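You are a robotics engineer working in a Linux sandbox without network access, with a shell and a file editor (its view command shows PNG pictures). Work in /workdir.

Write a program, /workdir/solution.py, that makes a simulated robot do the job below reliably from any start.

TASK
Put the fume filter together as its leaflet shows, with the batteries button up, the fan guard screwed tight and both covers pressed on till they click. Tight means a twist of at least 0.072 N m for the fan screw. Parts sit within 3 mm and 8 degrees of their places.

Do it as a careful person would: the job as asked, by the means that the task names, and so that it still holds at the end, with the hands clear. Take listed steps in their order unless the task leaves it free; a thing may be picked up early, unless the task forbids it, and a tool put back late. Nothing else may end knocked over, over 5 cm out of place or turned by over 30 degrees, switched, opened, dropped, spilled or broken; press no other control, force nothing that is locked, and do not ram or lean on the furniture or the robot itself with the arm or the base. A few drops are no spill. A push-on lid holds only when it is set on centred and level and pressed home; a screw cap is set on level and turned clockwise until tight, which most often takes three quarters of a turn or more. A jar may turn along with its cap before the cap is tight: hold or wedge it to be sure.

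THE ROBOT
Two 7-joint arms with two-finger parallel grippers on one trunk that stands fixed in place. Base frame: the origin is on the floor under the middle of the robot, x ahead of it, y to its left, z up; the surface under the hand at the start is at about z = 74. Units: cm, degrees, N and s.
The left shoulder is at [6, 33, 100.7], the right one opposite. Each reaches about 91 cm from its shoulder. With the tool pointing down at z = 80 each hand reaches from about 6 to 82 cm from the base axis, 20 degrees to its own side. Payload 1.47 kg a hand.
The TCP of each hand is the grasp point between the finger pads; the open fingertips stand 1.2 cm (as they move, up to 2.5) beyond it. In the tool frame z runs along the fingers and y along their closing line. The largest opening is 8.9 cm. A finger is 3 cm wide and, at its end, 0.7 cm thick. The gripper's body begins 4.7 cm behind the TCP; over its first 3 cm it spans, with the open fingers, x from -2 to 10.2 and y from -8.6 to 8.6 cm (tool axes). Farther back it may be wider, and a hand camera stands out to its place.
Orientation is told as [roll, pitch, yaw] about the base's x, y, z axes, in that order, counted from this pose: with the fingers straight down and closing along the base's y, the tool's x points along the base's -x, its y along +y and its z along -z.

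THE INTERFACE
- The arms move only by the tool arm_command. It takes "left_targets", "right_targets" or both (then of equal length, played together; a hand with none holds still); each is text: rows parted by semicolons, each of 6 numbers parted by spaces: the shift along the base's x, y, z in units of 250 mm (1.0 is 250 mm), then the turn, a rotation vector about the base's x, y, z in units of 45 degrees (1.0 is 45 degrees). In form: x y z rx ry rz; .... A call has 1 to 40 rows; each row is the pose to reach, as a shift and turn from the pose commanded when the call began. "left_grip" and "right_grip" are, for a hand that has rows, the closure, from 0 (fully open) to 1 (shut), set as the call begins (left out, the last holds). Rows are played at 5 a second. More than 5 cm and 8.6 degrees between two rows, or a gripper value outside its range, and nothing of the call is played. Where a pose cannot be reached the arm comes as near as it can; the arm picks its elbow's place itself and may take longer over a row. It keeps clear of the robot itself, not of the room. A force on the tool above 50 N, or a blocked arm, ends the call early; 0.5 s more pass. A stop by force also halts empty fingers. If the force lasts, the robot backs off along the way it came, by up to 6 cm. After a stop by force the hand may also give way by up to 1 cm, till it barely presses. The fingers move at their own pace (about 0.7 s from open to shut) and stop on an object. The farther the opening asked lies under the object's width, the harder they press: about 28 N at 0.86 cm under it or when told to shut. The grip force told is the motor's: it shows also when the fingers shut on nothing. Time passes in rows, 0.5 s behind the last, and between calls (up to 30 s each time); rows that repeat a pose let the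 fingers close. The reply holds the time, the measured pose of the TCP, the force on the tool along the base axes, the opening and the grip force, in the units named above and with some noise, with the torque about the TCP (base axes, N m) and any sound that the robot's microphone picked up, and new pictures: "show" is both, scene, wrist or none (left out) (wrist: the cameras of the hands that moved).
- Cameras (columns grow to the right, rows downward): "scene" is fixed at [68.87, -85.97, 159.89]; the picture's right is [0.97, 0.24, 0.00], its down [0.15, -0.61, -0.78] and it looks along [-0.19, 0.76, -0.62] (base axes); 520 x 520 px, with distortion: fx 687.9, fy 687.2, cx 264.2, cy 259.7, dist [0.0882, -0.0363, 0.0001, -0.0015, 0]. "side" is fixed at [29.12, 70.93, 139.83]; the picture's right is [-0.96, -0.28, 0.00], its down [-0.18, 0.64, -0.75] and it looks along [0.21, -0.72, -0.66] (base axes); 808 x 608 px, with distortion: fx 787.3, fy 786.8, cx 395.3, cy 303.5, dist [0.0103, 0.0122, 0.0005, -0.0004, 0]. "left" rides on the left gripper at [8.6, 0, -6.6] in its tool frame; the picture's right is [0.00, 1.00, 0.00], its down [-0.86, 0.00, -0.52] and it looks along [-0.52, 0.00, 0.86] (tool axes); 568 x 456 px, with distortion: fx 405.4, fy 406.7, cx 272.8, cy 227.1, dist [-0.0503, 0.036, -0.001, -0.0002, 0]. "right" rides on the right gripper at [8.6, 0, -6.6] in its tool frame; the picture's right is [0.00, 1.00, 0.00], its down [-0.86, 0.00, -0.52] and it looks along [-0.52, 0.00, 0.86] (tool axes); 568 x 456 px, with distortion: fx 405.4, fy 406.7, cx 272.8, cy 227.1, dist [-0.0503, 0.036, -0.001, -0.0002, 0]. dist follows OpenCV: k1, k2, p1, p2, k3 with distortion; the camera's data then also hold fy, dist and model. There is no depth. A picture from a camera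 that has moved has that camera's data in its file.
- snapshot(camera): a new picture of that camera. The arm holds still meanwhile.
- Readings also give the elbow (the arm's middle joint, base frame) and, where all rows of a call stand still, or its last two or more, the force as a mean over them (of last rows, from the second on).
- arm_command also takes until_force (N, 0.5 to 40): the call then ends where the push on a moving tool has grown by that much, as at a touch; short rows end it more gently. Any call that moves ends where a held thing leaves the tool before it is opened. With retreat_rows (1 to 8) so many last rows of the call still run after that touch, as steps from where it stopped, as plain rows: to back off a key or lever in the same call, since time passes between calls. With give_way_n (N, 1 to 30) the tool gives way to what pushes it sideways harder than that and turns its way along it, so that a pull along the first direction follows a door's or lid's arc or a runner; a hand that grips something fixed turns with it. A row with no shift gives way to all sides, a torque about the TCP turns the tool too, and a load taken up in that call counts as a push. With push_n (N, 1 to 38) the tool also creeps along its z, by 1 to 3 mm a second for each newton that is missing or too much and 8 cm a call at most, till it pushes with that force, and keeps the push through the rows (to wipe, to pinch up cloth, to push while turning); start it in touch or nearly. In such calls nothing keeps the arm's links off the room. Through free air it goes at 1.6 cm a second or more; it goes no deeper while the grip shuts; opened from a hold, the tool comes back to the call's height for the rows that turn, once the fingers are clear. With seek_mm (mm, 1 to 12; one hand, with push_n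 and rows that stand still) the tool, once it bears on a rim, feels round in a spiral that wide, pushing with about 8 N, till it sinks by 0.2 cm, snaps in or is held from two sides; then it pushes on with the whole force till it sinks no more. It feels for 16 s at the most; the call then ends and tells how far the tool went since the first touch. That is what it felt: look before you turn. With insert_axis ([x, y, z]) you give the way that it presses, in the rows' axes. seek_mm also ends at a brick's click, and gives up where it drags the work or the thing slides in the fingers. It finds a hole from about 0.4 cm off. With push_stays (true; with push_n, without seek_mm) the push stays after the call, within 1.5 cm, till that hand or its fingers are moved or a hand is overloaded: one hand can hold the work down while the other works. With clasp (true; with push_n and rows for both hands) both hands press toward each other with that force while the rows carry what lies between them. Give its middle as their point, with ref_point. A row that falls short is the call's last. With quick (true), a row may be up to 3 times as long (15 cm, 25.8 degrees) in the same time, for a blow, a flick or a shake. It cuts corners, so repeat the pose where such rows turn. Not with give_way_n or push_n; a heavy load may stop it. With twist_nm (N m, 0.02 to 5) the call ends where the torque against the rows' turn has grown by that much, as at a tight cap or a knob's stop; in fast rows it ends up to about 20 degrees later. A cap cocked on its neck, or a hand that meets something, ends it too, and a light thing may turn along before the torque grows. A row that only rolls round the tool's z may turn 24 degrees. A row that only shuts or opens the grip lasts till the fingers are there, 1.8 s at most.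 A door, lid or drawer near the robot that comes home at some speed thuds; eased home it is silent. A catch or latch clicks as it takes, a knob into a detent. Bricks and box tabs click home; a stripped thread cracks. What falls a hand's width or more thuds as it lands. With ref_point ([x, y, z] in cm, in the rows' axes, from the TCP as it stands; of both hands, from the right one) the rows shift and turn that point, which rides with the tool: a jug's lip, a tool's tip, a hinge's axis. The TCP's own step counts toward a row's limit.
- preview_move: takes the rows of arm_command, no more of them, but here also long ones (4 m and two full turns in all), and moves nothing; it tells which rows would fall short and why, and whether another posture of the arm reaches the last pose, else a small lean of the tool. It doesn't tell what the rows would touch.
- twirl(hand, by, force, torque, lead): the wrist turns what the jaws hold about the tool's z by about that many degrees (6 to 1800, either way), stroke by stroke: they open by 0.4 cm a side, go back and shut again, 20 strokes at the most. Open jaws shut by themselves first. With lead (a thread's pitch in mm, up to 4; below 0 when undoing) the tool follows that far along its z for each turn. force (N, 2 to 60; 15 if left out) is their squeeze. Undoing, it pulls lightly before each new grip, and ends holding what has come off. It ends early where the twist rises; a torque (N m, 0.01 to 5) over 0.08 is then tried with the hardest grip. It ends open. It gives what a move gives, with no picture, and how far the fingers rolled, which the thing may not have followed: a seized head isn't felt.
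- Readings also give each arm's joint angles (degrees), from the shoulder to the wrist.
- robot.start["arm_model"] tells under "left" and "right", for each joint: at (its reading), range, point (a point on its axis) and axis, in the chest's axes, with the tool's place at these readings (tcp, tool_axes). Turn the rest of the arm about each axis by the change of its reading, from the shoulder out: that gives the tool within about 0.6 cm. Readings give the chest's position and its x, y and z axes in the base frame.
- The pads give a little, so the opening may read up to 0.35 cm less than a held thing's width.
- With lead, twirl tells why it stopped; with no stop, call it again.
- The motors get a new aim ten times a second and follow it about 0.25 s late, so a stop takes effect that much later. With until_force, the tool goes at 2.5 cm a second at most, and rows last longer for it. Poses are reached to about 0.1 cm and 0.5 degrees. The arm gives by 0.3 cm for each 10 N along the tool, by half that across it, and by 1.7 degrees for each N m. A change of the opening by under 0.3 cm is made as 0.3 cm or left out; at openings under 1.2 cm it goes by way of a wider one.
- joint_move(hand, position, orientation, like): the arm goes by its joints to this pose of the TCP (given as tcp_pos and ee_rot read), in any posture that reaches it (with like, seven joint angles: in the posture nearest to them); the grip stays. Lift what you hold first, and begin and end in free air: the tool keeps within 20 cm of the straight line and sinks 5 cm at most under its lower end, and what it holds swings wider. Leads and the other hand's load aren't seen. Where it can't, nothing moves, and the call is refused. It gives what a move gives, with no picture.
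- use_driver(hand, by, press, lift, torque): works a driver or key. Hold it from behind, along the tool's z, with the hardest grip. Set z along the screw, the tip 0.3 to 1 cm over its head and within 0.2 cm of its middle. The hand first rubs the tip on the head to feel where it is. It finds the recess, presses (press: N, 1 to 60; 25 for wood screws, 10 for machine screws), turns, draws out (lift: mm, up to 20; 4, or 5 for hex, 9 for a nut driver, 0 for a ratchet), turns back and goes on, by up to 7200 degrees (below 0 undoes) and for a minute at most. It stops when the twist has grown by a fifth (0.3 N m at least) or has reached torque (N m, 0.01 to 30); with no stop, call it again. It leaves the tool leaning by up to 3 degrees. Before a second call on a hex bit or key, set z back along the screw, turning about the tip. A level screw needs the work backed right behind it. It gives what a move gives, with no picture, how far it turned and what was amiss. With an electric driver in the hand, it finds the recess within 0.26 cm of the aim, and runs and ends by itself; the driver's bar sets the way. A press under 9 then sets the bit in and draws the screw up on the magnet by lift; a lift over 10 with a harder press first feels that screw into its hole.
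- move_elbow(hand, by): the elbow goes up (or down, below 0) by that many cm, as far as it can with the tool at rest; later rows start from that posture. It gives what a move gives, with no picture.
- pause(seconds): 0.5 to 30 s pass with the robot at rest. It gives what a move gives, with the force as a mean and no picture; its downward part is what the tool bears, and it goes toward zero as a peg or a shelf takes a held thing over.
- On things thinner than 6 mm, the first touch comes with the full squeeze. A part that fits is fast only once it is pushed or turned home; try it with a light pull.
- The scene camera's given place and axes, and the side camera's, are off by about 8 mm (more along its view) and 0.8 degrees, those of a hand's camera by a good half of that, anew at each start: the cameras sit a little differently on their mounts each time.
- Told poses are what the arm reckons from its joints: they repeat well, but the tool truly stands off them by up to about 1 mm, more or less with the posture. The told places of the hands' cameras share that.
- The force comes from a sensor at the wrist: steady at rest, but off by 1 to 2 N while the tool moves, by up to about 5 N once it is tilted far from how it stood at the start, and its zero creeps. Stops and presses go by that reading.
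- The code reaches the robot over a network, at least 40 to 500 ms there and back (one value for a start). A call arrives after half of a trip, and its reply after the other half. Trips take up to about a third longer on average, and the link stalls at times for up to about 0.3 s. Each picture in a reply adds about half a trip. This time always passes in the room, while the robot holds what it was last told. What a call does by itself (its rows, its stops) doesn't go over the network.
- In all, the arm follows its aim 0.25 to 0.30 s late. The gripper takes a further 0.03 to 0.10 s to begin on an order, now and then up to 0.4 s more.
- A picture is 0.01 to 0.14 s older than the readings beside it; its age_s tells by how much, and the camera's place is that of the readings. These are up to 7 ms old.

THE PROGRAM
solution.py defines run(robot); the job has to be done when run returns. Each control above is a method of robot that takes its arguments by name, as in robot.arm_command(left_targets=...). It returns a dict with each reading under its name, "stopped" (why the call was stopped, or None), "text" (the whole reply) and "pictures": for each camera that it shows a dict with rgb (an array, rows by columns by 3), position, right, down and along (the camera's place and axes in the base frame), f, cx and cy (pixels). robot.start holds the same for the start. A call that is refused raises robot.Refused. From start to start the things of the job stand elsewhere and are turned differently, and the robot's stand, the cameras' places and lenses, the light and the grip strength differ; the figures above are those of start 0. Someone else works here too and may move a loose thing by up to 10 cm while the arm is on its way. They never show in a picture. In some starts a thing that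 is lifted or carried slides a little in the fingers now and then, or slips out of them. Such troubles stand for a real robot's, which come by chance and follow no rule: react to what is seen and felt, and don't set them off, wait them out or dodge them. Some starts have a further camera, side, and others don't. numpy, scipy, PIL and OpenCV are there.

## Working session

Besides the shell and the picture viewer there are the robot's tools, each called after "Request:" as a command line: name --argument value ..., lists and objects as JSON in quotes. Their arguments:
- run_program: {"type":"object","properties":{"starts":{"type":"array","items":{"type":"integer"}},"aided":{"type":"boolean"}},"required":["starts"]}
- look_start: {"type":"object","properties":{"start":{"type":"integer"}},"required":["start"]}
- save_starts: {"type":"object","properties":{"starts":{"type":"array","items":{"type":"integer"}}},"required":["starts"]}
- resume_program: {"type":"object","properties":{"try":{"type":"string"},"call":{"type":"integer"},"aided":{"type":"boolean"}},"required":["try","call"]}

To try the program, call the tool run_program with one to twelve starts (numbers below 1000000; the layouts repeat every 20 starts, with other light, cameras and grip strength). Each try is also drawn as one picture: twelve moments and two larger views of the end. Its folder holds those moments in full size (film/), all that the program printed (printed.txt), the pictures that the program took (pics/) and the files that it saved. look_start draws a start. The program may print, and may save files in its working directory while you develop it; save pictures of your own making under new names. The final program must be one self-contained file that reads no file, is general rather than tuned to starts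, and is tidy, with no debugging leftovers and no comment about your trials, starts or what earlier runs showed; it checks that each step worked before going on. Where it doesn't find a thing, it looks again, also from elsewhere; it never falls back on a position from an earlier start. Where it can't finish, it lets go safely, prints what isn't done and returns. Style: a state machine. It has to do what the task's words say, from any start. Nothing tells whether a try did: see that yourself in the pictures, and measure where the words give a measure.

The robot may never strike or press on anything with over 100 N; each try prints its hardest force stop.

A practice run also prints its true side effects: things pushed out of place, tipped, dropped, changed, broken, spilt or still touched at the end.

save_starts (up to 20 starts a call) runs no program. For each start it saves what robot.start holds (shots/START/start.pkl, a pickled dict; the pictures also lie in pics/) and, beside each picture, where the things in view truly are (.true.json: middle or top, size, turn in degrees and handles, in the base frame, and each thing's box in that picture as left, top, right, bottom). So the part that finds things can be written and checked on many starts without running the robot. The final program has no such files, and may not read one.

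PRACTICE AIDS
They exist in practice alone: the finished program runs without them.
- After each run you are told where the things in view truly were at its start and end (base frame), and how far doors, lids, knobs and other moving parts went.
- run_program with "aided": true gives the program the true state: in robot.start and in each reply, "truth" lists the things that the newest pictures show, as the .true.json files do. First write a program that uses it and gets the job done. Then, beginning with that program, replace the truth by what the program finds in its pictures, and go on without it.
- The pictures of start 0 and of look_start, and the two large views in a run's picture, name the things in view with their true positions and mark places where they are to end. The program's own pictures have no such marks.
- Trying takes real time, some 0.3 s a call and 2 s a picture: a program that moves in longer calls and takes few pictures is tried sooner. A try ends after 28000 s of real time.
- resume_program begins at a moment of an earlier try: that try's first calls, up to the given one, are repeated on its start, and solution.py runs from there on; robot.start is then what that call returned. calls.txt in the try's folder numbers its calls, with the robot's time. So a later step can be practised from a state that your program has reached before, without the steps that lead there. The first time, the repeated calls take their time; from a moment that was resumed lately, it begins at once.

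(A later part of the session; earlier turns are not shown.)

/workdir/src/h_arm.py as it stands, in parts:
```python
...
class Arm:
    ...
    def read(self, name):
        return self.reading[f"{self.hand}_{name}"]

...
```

Request:
run_program --starts '[67,68,72,75,62,40,44,47,48,50,55,59]'

```text
start 67: the program ran to its end; ended at 1382 s after 672 calls; force stops 0; side effects: none; picture: runs/053_start67/film.png
truly, at the start (base frame, cm): green battery middle [66.3, -24.9, 77.5], turned 17.0 degrees; green battery middle [65.5, 3.4, 77.5], turned 36.0 degrees; yellow dust filter middle [50.5, 19.0, 77.5], turned -90.0 degrees; carbon cartridge middle [38.3, -4.0, 77.5], turned -175.0 degrees; carbon cartridge middle [45.7, 11.1, 77.5], turned -43.0 degrees; filter fan middle [46.5, -6.5, 75.6], turned 1.0 degrees; fan guard middle [66.7, -38.0, 75.3], turned -78.0 degrees; fan screw middle [45.4, -18.5, 75.2], turned -138.0 degrees; fan screw middle [63.6, -4.0, 75.2], turned 72.0 degrees; green battery cover middle [64.8, 18.2, 76.1], turned -5.0 degrees; blue cartridge cover middle [42.4, 20.5, 76.1], turned 168.0 degrees; folded teal t-shirt middle [52.7, 44.1, 76.9], turned -89.0 degrees; stubby screwdriver middle [47.0, -33.7, 79.7], turned 95.0 degrees; folded teal t-shirt middle [54.4, 44.6, 74.9], turned -91.0 degrees; fume filter housing middle [56.5, -7.5, 76.9], turned -90.0 degrees; fume filter parts board middle [51.0, -7.5, 75.9], turned -90.0 degrees
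truly, at the end (base frame, cm): green battery middle [55.2, -0.1, 77.9], turned 74.0 degrees; green battery middle [57.6, -0.1, 77.9], turned 34.0 degrees; yellow dust filter middle [56.4, -3.1, 77.9], turned -90.0 degrees; carbon cartridge middle [56.4, -7.2, 77.9], turned -90.0 degrees; carbon cartridge middle [56.4, -5.0, 77.9], turned -90.0 degrees; filter fan middle [56.4, -13.0, 79.2], turned 91.0 degrees; fan guard middle [56.3, -13.0, 79.8], turned -89.0 degrees; fan screw middle [59.1, -13.0, 79.4], turned -82.0 degrees; fan screw middle [53.7, -13.0, 79.4], turned 150.0 degrees; green battery cover middle [56.4, -0.1, 79.7], turned -90.0 degrees; blue cartridge cover middle [56.4, -5.4, 79.7], turned 90.0 degrees; stubby screwdriver middle [46.9, -33.7, 79.7], turned 94.0 degrees; folded teal t-shirt middle [52.7, 44.1, 76.9], turned -89.0 degrees; folded teal t-shirt middle [54.4, 44.6, 74.9], turned -91.0 degrees
take, screw: the fingers missed the part
The fume filter is put together.

start 68: the program ran to its end; ended at 1324 s after 650 calls; force stops 0; side effects: none; picture: runs/053_start68/film.png
truly, at the start (base frame, cm): green battery middle [39.8, 13.4, 77.5], turned 3.0 degrees; green battery middle [60.2, 13.0, 77.5], turned -71.0 degrees; yellow dust filter middle [45.5, 24.0, 77.5], turned -90.0 degrees; carbon cartridge middle [32.3, 6.6, 77.5], turned -3.0 degrees; carbon cartridge middle [62.1, -3.5, 77.5], turned 162.0 degrees; filter fan middle [52.6, -16.5, 75.6], turned 88.0 degrees; fan guard middle [54.6, -36.4, 75.2], turned 54.0 degrees; fan screw middle [36.5, -17.3, 75.2], turned 81.0 degrees; fan screw middle [51.5, -24.8, 75.2], turned 46.0 degrees; green battery cover middle [45.5, 15.7, 76.1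], turned 6.0 degrees; blue cartridge cover middle [34.6, -1.7, 76.1], turned 45.0 degrees; stubby screwdriver middle [42.0, -28.7, 79.7], turned 95.0 degrees; fume filter housing middle [51.5, -2.5, 76.9], turned -90.0 degrees; fume filter parts board middle [46.0, -2.5, 75.9], turned -90.0 degrees; fume filter leaflet middle [75.0, -2.5, 87.3], turned -90.0 degrees; folded teal t-shirt middle [47.6, 49.1, 76.9], turned -89.0 degrees
truly, at the end (base frame, cm): green battery middle [52.8, 4.9, 77.9], turned 12.0 degrees; green battery middle [50.4, 4.9, 77.9], turned -125.0 degrees; yellow dust filter middle [51.5, 1.9, 77.9], turned -90.0 degrees; carbon cartridge middle [51.5, -2.2, 77.9], turned -90.0 degrees; carbon cartridge middle [51.5, 0.1, 77.9], turned 90.0 degrees; filter fan middle [51.5, -8.0, 79.2], turned 90.0 degrees; fan guard middle [51.5, -8.0, 79.8], turned -90.0 degrees; fan screw middle [48.9, -8.0, 79.4], turned 75.0 degrees; fan screw middle [54.3, -8.0, 79.4], turned -9.0 degrees; green battery cover middle [51.6, 4.9, 79.7], turned 90.0 degrees; blue cartridge cover middle [51.6, -0.4, 79.7], turned 90.0 degrees; folded teal t-shirt middle [47.6, 49.1, 76.9], turned -89.0 degrees; stubby screwdriver middle [42.0, -28.6, 79.7], turned 93.0 degrees; folded teal t-shirt middle [49.3, 49.6, 74.9], turned -91.0 degrees
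fit, blue cover: the part has left the fingers
The fume filter is put together.

start 72: the program ran to its end; ended at 1256 s after 577 calls; force stops 0; side effects: none; picture: runs/053_start72/film.png
truly, at the start (base frame, cm): green battery middle [45.9, 11.2, 77.5], turned 175.0 degrees; green battery middle [31.0, 8.1, 77.5], turned 109.0 degrees; yellow dust filter middle [45.5, 24.0, 77.5], turned -90.0 degrees; carbon cartridge middle [38.3, -8.8, 77.5], turned -176.0 degrees; carbon cartridge middle [41.7, 15.4, 77.5], turned 21.0 degrees; filter fan middle [59.7, -17.3, 75.6], turned -105.0 degrees; fan guard middle [60.5, -32.2, 75.3], turned 172.0 degrees; fan screw middle [63.1, -11.4, 74.8], turned -12.0 degrees; fan screw middle [31.5, -8.3, 75.2], turned -179.0 degrees; green battery cover middle [56.0, 19.6, 76.1], turned 30.0 degrees; blue cartridge cover middle [30.1, -2.0, 76.1], turned -124.0 degrees; stubby screwdriver middle [42.0, -28.7, 79.7], turned 95.0 degrees; fume filter housing middle [51.5, -2.5, 76.9], turned -90.0 degrees; fume filter parts board middle [46.0, -2.5, 75.9], turned -90.0 degrees; folded teal t-shirt middle [47.6, 49.1, 76.9], turned -89.0 degrees; folded teal t-shirt middle [49.3, 49.6, 74.9], turned -91.0 degrees
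truly, at the end (base frame, cm): green battery middle [50.3, 4.9, 77.9], turned -120.0 degrees; green battery middle [52.7, 5.0, 77.9], turned 116.0 degrees; yellow dust filter middle [51.4, 1.9, 77.9], turned -90.0 degrees; carbon cartridge middle [51.4, -2.2, 77.9], turned -90.0 degrees; carbon cartridge middle [51.4, 0.1, 77.9], turned 90.0 degrees; filter fan middle [51.4, -7.9, 79.2], turned -89.0 degrees; fan guard middle [51.4, -7.9, 79.8], turned -89.0 degrees; fan screw middle [54.2, -7.9, 79.4], turned -21.0 degrees; fan screw middle [48.8, -7.9, 79.4], turned 60.0 degrees; green battery cover middle [51.4, 5.0, 79.7], turned 90.0 degrees; blue cartridge cover middle [51.4, -0.3, 79.7], turned -90.0 degrees; folded teal t-shirt middle [47.6, 49.1, 76.9], turned -89.0 degrees; stubby screwdriver middle [42.0, -28.8, 79.7], turned 96.0 degrees; folded teal t-shirt middle [49.3, 49.6, 74.9], turned -91.0 degrees
fit, fan guard: the part has left the fingers
fit, green cover: the part has left the fingers
The fume filter is put together.

start 75: the program ran to its end; ended at 910 s after 475 calls; force stops 0; side effects: none; picture: runs/053_start75/film.png
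truly, at the start (base frame, cm): green battery middle [51.6, -0.7, 77.5], turned 114.0 degrees; green battery middle [60.3, 14.2, 77.5], turned -177.0 degrees; yellow dust filter middle [55.5, 29.0, 77.5], turned -90.0 degrees; carbon cartridge middle [47.3, -6.6, 77.5], turned 118.0 degrees; carbon cartridge middle [42.4, 12.0, 77.5], turned -101.0 degrees; filter fan middle [52.2, 11.5, 75.6], turned 179.0 degrees; fan guard middle [59.6, -27.9, 75.3], turned -118.0 degrees; fan screw middle [69.0, 4.9, 75.2], turned 1.0 degrees; fan screw middle [73.8, 7.6, 74.7], turned 0.0 degrees; green battery cover middle [42.4, 19.1, 76.1], turned -133.0 degrees; blue cartridge cover middle [44.0, 4.7, 76.1], turned -157.0 degrees; stubby screwdriver middle [52.0, -23.6, 79.7], turned 95.0 degrees; fume filter parts board middle [56.0, 2.5, 75.9], turned -90.0 degrees; fume filter housing middle [61.5, 2.5, 76.9], turned -90.0 degrees
truly, at the end (base frame, cm): green battery middle [62.7, 9.9, 77.9], turned 112.0 degrees; green battery middle [60.3, 9.9, 77.9], turned -80.0 degrees; yellow dust filter middle [61.5, 6.9, 77.9], turned -90.0 degrees; carbon cartridge middle [61.5, 2.8, 77.9], turned 90.0 degrees; carbon cartridge middle [61.5, 5.1, 77.9], turned -90.0 degrees; filter fan middle [61.6, -3.0, 79.2], turned 91.0 degrees; fan guard middle [61.6, -3.0, 79.8], turned 91.0 degrees; fan screw middle [51.5, -7.4, 76.2], turned -144.0 degrees; fan screw middle [64.3, -3.0, 79.5], turned 53.0 degrees; green battery cover middle [42.4, 19.1, 76.1], turned -133.0 degrees; blue cartridge cover middle [44.0, 4.7, 76.1], turned -157.0 degrees; folded teal t-shirt middle [57.6, 54.1, 76.9], turned -89.0 degrees; folded teal t-shirt middle [59.3, 54.6, 74.9], turned -91.0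 degrees; stubby screwdriver middle [52.0, -23.7, 79.7], turned 95.0 degrees
fit, screw: the part has left the fingers
plan, screw: there is no way to take the part
plan, screw: there is no way to take the part
plan, screw: there is no way to take the part
plan, screw: there is no way to take the part
plan, screw: there is no way to take the part
plan, screw: there is no way to take the part
Not done: screw, screwdriver, blue cover, green cover, tightening a screw, tightening a screw

start 62: the program ran to its end; ended at 1468 s after 710 calls; force stops 0; side effects: none; picture: runs/053_start62/film.png
truly, at the start (base frame, cm): green battery middle [49.4, 24.7, 77.5], turned -163.0 degrees; green battery middle [60.3, 17.8, 77.5], turned 18.0 degrees; yellow dust filter middle [55.5, 29.0, 77.5], turned -90.0 degrees; carbon cartridge middle [44.1, 14.2, 77.5], turned -13.0 degrees; carbon cartridge middle [43.9, 3.7, 77.5], turned 53.0 degrees; filter fan middle [51.1, 5.5, 75.6], turned 169.0 degrees; fan guard middle [61.2, -27.2, 75.3], turned 77.0 degrees; fan screw middle [47.9, -16.2, 75.2], turned -171.0 degrees; fan screw middle [69.3, 12.0, 75.2], turned -58.0 degrees; green battery cover middle [74.0, 30.6, 75.8], turned 81.0 degrees; blue cartridge cover middle [41.1, 23.6, 76.1], turned -162.0 degrees; stubby screwdriver middle [52.0, -23.7, 79.7], turned 95.0 degrees; fume filter parts board middle [56.0, 2.5, 75.9], turned -90.0 degrees; fume filter housing middle [61.5, 2.5, 76.9], turned -90.0 degrees
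truly, at the end (base frame, cm): green battery middle [62.6, 9.9, 77.9], turned -170.0 degrees; green battery middle [60.3, 9.9, 77.9], turned 146.0 degrees; yellow dust filter middle [61.5, 6.9, 77.9], turned -90.0 degrees; carbon cartridge middle [61.5, 2.8, 77.9], turned -90.0 degrees; carbon cartridge middle [61.5, 5.0, 77.9], turned 90.0 degrees; filter fan middle [61.5, -3.0, 79.2], turned 90.0 degrees; fan guard middle [61.5, -2.9, 79.8], turned 90.0 degrees; fan screw middle [58.8, -3.0, 79.4], turned -84.0 degrees; fan screw middle [64.2, -3.0, 79.4], turned 76.0 degrees; green battery cover middle [79.9, 33.9, 75.6], turned 0.0 degrees; blue cartridge cover middle [61.5, 4.6, 79.7], turned -90.0 degrees; folded teal t-shirt middle [57.7, 54.1, 76.9], turned -89.0 degrees; folded teal t-shirt middle [59.4, 54.6, 74.9], turned -91.0 degrees; stubby screwdriver middle [52.1, -23.8, 79.7], turned 94.0 degrees
set_down, screw: the part has left the fingers
set_down, green cover: the part has left the fingers
plan, green cover: there is no way to take the part
plan, green cover: there is no way to take the part
plan, green cover: there is no way to take the part
plan, green cover: there is no way to take the part
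plan, green cover: there is no way to take the part
plan, green cover: there is no way to take the part
plan, green cover: there is no way to take the part
Not done: green cover

start 40: the simulator could not run this start; take another

start 44: the simulator could not run this start; take another

start 47: the program ran to its end; ended at 1206 s after 510 calls; force stops 0; side effects: none; picture: runs/053_start47/film.png
truly, at the start (base frame, cm): green battery middle [66.3, -24.9, 77.5], turned 17.0 degrees; green battery middle [65.5, 3.4, 77.5], turned 36.0 degrees; yellow dust filter middle [50.5, 19.0, 77.5], turned -90.0 degrees; carbon cartridge middle [38.3, -4.0, 77.5], turned -175.0 degrees; carbon cartridge middle [45.7, 11.1, 77.5], turned -43.0 degrees; filter fan middle [46.5, -6.5, 75.6], turned 1.0 degrees; fan guard middle [66.7, -38.0, 75.3], turned -78.0 degrees; fan screw middle [45.4, -18.5, 75.2], turned -138.0 degrees; fan screw middle [63.6, -4.0, 75.2], turned 72.0 degrees; green battery cover middle [64.8, 18.2, 76.1], turned -5.0 degrees; blue cartridge cover middle [42.4, 20.5, 76.1], turned 168.0 degrees; stubby screwdriver middle [47.0, -33.6, 79.7], turned 95.0 degrees; fume filter housing middle [56.5, -7.5, 76.9], turned -90.0 degrees; fume filter parts board middle [51.0, -7.5, 75.9], turned -90.0 degrees; folded teal t-shirt middle [52.6, 44.1, 76.9], turned -89.0 degrees; folded teal t-shirt middle [54.4, 44.6, 74.9], turned -91.0 degrees
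truly, at the end (base frame, cm): green battery middle [55.3, 0.0, 77.9], turned 79.0 degrees; green battery middle [57.6, -0.1, 77.9], turned 46.0 degrees; yellow dust filter middle [56.4, -3.1, 77.9], turned -90.0 degrees; carbon cartridge middle [56.4, -7.2, 77.9], turned -90.0 degrees; carbon cartridge middle [56.4, -5.0, 77.9], turned -90.0 degrees; filter fan middle [56.5, -13.0, 79.2], turned -89.0 degrees; fan guard middle [56.4, -13.0, 79.8], turned -88.0 degrees; fan screw middle [59.2, -13.0, 79.4], turned -41.0 degrees; fan screw middle [53.8, -13.0, 79.4], turned 129.0 degrees; green battery cover middle [56.4, -0.1, 79.7], turned -90.0 degrees; blue cartridge cover middle [56.5, -5.4, 79.7], turned 90.0 degrees; stubby screwdriver middle [47.0, -33.7, 79.7], turned 94.0 degrees; folded teal t-shirt middle [52.6, 44.1, 76.9], turned -89.0 degrees; folded teal t-shirt middle [54.4, 44.6, 74.9], turned -91.0 degrees
The fume filter is put together.

start 48: the program ran to its end; ended at 2112 s after 983 calls; force stops 0; side effects: none; picture: runs/053_start48/film.png
truly, at the start (base frame, cm): green battery middle [39.8, 13.4, 77.5], turned 3.0 degrees; green battery middle [60.2, 13.0, 77.5], turned -71.0 degrees; yellow dust filter middle [45.5, 24.0, 77.5], turned -90.0 degrees; carbon cartridge middle [32.3, 6.6, 77.5], turned -3.0 degrees; carbon cartridge middle [62.1, -3.5, 77.5], turned 162.0 degrees; filter fan middle [52.6, -16.5, 75.6], turned 88.0 degrees; fan guard middle [54.6, -36.4, 75.2], turned 54.0 degrees; fan screw middle [36.5, -17.3, 75.2], turned 81.0 degrees; fan screw middle [51.5, -24.8, 75.2], turned 46.0 degrees; green battery cover middle [45.5, 15.7, 76.1], turned 6.0 degrees; blue cartridge cover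 middle [34.6, -1.7, 76.1], turned 45.0 degrees; stubby screwdriver middle [42.0, -28.7, 79.7], turned 95.0 degrees; fume filter housing middle [51.5, -2.5, 76.9], turned -90.0 degrees; fume filter parts board middle [46.0, -2.5, 75.9], turned -90.0 degrees
truly, at the end (base frame, cm): green battery middle [52.5, 5.1, 77.9], turned 5.0 degrees; green battery middle [50.1, 5.1, 77.9], turned -148.0 degrees; yellow dust filter middle [51.3, 2.0, 77.9], turned -90.0 degrees; carbon cartridge middle [51.3, 0.2, 77.9], turned 90.0 degrees; carbon cartridge middle [51.3, -2.0, 77.9], turned -89.0 degrees; filter fan middle [51.4, -7.9, 79.2], turned 90.0 degrees; fan guard middle [51.4, -7.8, 79.8], turned -89.0 degrees; fan screw middle [48.7, -7.9, 79.4], turned 101.0 degrees; fan screw middle [54.1, -7.8, 79.4], turned 48.0 degrees; green battery cover middle [51.3, 5.1, 79.7], turned 90.0 degrees; blue cartridge cover middle [51.3, -0.2, 79.7], turned 91.0 degrees; folded teal t-shirt middle [47.6, 49.1, 76.9], turned -89.0 degrees; stubby screwdriver middle [41.9, -28.7, 79.7], turned 92.0 degrees; folded teal t-shirt middle [49.3, 49.6, 74.9], turned -91.0 degrees
fit, battery: the part has left the fingers
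fit, carbon cartridge: the part has left the fingers
fit, screw: the part has left the fingers
take, screw: the fingers missed the part
take, screw: the fingers missed the part
take, screw: the fingers missed the part
The fume filter is put together.

start 50: the program ran to its end; ended at 1692 s after 704 calls; force stops 0; side effects: none; picture: runs/053_start50/film.png
truly, at the start (base frame, cm): green battery middle [40.8, -13.7, 77.5], turned 9.0 degrees; green battery middle [37.5, -2.6, 77.5], turned -9.0 degrees; yellow dust filter middle [50.5, 19.0, 77.5], turned -90.0 degrees; carbon cartridge middle [37.5, 3.2, 77.5], turned -99.0 degrees; carbon cartridge middle [41.3, -6.6, 77.5], turned 160.0 degrees; filter fan middle [39.9, -21.0, 75.6], turned 28.0 degrees; fan guard middle [55.1, -40.4, 75.3], turned -16.0 degrees; fan screw middle [41.1, -27.0, 75.2], turned 148.0 degrees; fan screw middle [66.5, -21.1, 75.2], turned 52.0 degrees; green battery cover middle [45.6, 8.0, 76.1], turned -142.0 degrees; blue cartridge cover middle [56.7, 8.8, 76.1], turned -96.0 degrees; stubby screwdriver middle [47.0, -33.6, 79.7], turned 95.0 degrees; fume filter housing middle [56.5, -7.5, 76.9], turned -90.0 degrees; fume filter parts board middle [51.0, -7.5, 75.9], turned -90.0 degrees; folded teal t-shirt middle [52.6, 44.1, 76.9], turned -89.0 degrees; folded teal t-shirt middle [54.4, 44.6, 74.9], turned -91.0 degrees
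truly, at the end (base frame, cm): green battery middle [57.6, -0.2, 77.9], turned 4.0 degrees; green battery middle [55.2, -0.2, 77.9], turned 56.0 degrees; yellow dust filter middle [56.4, -3.2, 77.9], turned -90.0 degrees; carbon cartridge middle [56.4, -5.1, 77.9], turned -90.0 degrees; carbon cartridge middle [56.4, -7.3, 77.9], turned 90.0 degrees; filter fan middle [56.4, -13.1, 79.2], turned 91.0 degrees; fan guard middle [56.4, -13.1, 79.8], turned -88.0 degrees; fan screw middle [53.7, -13.1, 79.4], turned 96.0 degrees; fan screw middle [59.1, -13.1, 79.4], turned 159.0 degrees; green battery cover middle [56.4, -0.2, 79.7], turned -90.0 degrees; blue cartridge cover middle [56.4, -5.5, 79.7], turned -90.0 degrees; stubby screwdriver middle [46.9, -33.8, 79.7], turned 96.0 degrees; folded teal t-shirt middle [52.6, 44.1, 76.9], turned -89.0 degrees; folded teal t-shirt middle [54.4, 44.6, 74.9], turned -91.0 degrees
fit, carbon cartridge: the part has left the fingers
take, fan: the fingers missed the part
fit, fan: the part has left the fingers
The fume filter is put together.

start 55: the simulator could not run this start; take another

start 59: the program ran to its end; ended at 1549 s after 643 calls; force stops 0; side effects: none; picture: runs/053_start59/film.png
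truly, at the start (base frame, cm): green battery middle [46.1, 3.5, 77.5], turned 91.0 degrees; green battery middle [69.8, 11.1, 77.5], turned -19.0 degrees; yellow dust filter middle [55.5, 29.0, 77.5], turned -90.0 degrees; carbon cartridge middle [41.3, 12.5, 77.5], turned -94.0 degrees; carbon cartridge middle [69.9, 21.6, 77.5], turned -174.0 degrees; filter fan middle [42.5, -4.9, 75.6], turned 74.0 degrees; fan guard middle [66.3, -31.3, 75.2], turned 162.0 degrees; fan screw middle [39.9, 4.8, 75.2], turned 166.0 degrees; fan screw middle [70.6, 2.3, 75.2], turned -117.0 degrees; green battery cover middle [74.3, 28.6, 75.7], turned 39.0 degrees; blue cartridge cover middle [52.1, 3.1, 76.1], turned -179.0 degrees; stubby screwdriver middle [52.0, -23.6, 79.7], turned 95.0 degrees; fume filter parts board middle [56.0, 2.5, 75.9], turned -90.0 degrees; fume filter housing middle [61.5, 2.5, 76.9], turned -90.0 degrees
truly, at the end (base frame, cm): green battery middle [62.7, 9.9, 77.9], turned 88.0 degrees; green battery middle [60.3, 9.9, 77.9], turned -15.0 degrees; yellow dust filter middle [61.5, 6.9, 77.9], turned -90.0 degrees; carbon cartridge middle [61.5, 5.0, 77.9], turned -90.0 degrees; carbon cartridge middle [61.5, 2.8, 77.9], turned -90.0 degrees; filter fan middle [61.4, -3.0, 79.2], turned 90.0 degrees; fan guard middle [61.4, -3.0, 79.8], turned -89.0 degrees; fan screw middle [58.8, -3.0, 79.4], turned 61.0 degrees; fan screw middle [64.2, -3.0, 79.4], turned 145.0 degrees; green battery cover middle [61.5, 9.9, 79.7], turned -90.0 degrees; blue cartridge cover middle [61.5, 4.6, 79.7], turned -90.0 degrees; folded teal t-shirt middle [57.6, 54.1, 76.9], turned -89.0 degrees; stubby screwdriver middle [52.0, -23.5, 79.7], turned 90.0 degrees
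The fume filter is put together.
```

```bash
cd /workdir; for b in $(ls runs | cut -c1-3 | sort -u | tail -18); do n=$(ls -d runs/${b}_* | wc -l); s=$(cat runs/${b}_*/printed.txt 2>/dev/null| grep -c "left the fingers"); t=$(cat runs/${b}_*/log.txt 2>/dev/null| grep -c "^== TAKE"); echo "$b runs $n takes $t slips $s"; done; for r in runs/053_start*; do [ -f $r/log.txt ] || continue; python3 - $r <<'E'
import sys,re
L=open(sys.argv[1]+'/log.txt').read().splitlines()
for i,l in enumerate(L):
    if 'left the fingers' in l:
        st=[x for x in L[:i] if x.startswith('==')][-1]
        x=[x for x in L[:i] if x.startswith('  #')][-1]
        ins=next((y for y in L[i:] if y.startswith(('inspect','== SURVEY'))),'')
        print(sys.argv[1][-2:],st[3:32],re.sub(r' j=\[[^]]*\]| t=\S+|f=\[[^]]*\]|arm_comma|\(.*','',x)[:100],'\n      ->',re.sub(r'np.float64|array|[(),]| +(?= )','',ins)[:100])
E
done
```

```text
036 runs 1 takes 0 slips 0
037 runs 1 takes 0 slips 0
038 runs 1 takes 0 slips 0
039 runs 1 takes 0 slips 0
040 runs 1 takes 0 slips 0
041 runs 1 takes 0 slips 0
042 runs 1 takes 7 slips 0
043 runs 1 takes 0 slips 0
044 runs 1 takes 12 slips 2
045 runs 4 takes 71 slips 0
046 runs 8 takes 133 slips 2
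047 runs 1 takes 0 slips 0
048 runs 1 takes 0 slips 0
049 runs 1 takes 0 slips 0
050 runs 10 takes 145 slips 8
051 runs 1 takes 0 slips 0
052 runs 1 takes 0 slips 0
053 runs 12 takes 155 slips 11
48 FIT @142 battery setbacks=0 c   #143 l  n=13 {} p=[53.78, 7.86, 88.4] r=[0.0, -0.3, 22.1]  w=0.96  row 9  
      -> inspect battery [-11.93 4.36 -1.04 -0.01 0.03 87.97] 0.66
48 FIT @215 carbon cartridge set   #216 r  n=14 {} p=[60.45, -2.91, 87.84] r=[0.2, 0.1, -31.3]  w=3.71  row 5  
      -> inspect carbon cartridge [ 3.05 11.46 -0.78 -0.13 -2.28 90.16] 0.21
48 FIT @561 screw setbacks=1.0 c   #562 l  n=10 {} p=[54.33, -8.06, 88.29] r=[0.0, 0.0, 60.0]  w=0.0  row 10  
      -> inspect screw [ 5.3  1.34 2.74 -171.04 0.89 55.59] 0.53
50 FIT @185 carbon cartridge set   #186 l  n=11 {} p=[46.39, -0.89, 88.02] r=[0.0, -0.3, 85.8]  w=3.71  row 7  
      -> inspect carbon cartridge [ -8.93 -15.5  -1.  -0.  0.06 171.17] 0.77
50 FIT @296 fan setbacks=1 cpu=9   #297 r  n=12 {} p=[46.46, -16.33, 84.5] r=[-0.1, 0.0, 126.0]  w=4.09  row 4  
      -> inspect fan [ 9.29 -10.94 -2.89 -0.04 -0.01 -59.45] 0.79
62 SET_DOWN @388 screw setbacks=   #389 r  n=35 {} p=[49.48, 2.11, 84.12] r=[0.0, 0.0, 106.3]  w=0.0  row 30  
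      -> inspect screw [ -1.11 -15.33 -3.24 -34.22 78.95 37.91] 0.81
62 SET_DOWN @592 green cover set   #593 l  n=22 {} p=[71.95, 29.09, 85.32] r=[1.7, 8.1, 164.2]  w=2.16  row 5  
      -> inspect green cover [-31.38 18.46 -2.99 -68.89 69.61 68.81] 0.63
68 FIT @554 blue cover setbacks=   #555 l  n=10 {} p=[45.88, -0.9, 86.01] r=[0.2, -0.3, 75.1]  w=4.76  row 8  
      -> inspect blue cover [ -1.16 -10.63 -2.43 -0.02 0.05 151.55] 0.7
72 FIT @234 fan guard setbacks=0   #235 r  n=40 {} p=[58.2, -25.82, 84.47] r=[0.1, 0.2, 153.3]  w=4.68  row 13  
      -> inspect fan guard [ 24.75 7.28 -3.19 -0.04 0.04 137.9 ] 0.93
72 FIT @535 green cover setbacks   #536 l  n=12 {} p=[55.28, 17.3, 84.86] r=[-0.2, 0.0, 39.5]  w=4.44  row 5  
      -> inspect green cover [-21.75 4.68 -2.45 -0.04 0.03 120.03] 0.76
75 FIT @356 screw setbacks=0.5 c   #357 l  n=23 {} p=[51.65, -8.56, 84.97] r=[6.2, -10.3, -110.7]  w=0.0  row 16  
      -> inspect screw [ 9.82 -10.12 -2.32 132.74 121.55 -0.05] 1.01
```

```bash
cd /workdir; ls; wc -l src/*.py; ls tmp | head -80; ls bak
```

```text
bak
pics
runs
shots
solution.py
src
start0
tmp
   160 src/a_geometry.py
   103 src/b_robot_model.py
   370 src/c_vision.py
   253 src/d_things.py
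   119 src/e_calibration.py
   466 src/f_search.py
   283 src/g_planning.py
   321 src/h_arm.py
    20 src/head.py
   578 src/i_job.py
  2673 total
_all.py
base.py
blk.py
build.py
c1.py
c2.py
c3.py
c4.py
c5.py
c6.py
c7.py
cal.pkl
cal2.pkl
cal8.pkl
cam.py
collect.py
crop.py
d1.py
d2.py
d3.py
d4.py
dev.py
dls.py
dv.py
dv2.py
e1.py
e2.py
e3.py
e4.py
e5.py
e_1.py
ed.py
ed1.py
ed2.py
exp1.py
exp_head.py
fing.py
fit_housing.py
g3.pkl
g_a.py
g_b.py
g_c.py
g_d.py
g_e.py
g_f.py
g_g.py
g_h.py
g_i.py
g_j.py
g_k.py
h1.pkl
h2.pkl
h_a.py
h_b.py
h_c.py
h_d.py
h_e.py
hd.py
held.pkl
insp.py
kin.py
lg
lg.sh
lib.py
m.png
mont.py
o.png
o1.png
o2.png
opt.py
ov.py
pnp.py
push_exp.py
rp.py
run1.py
run2.py
run3.py
s_a.py
s_b.py
s_c.py
solution_final_1440.py
src_282039
src_28_1956
src_28_2215
src_28_2230
src_28_2400
src_29_0050
src_29_0100
src_29_0330
src_29_0510
src_29_0900
src_29_1015
src_29_1130
src_29_1400
src_29_1440
src_29_1600
```

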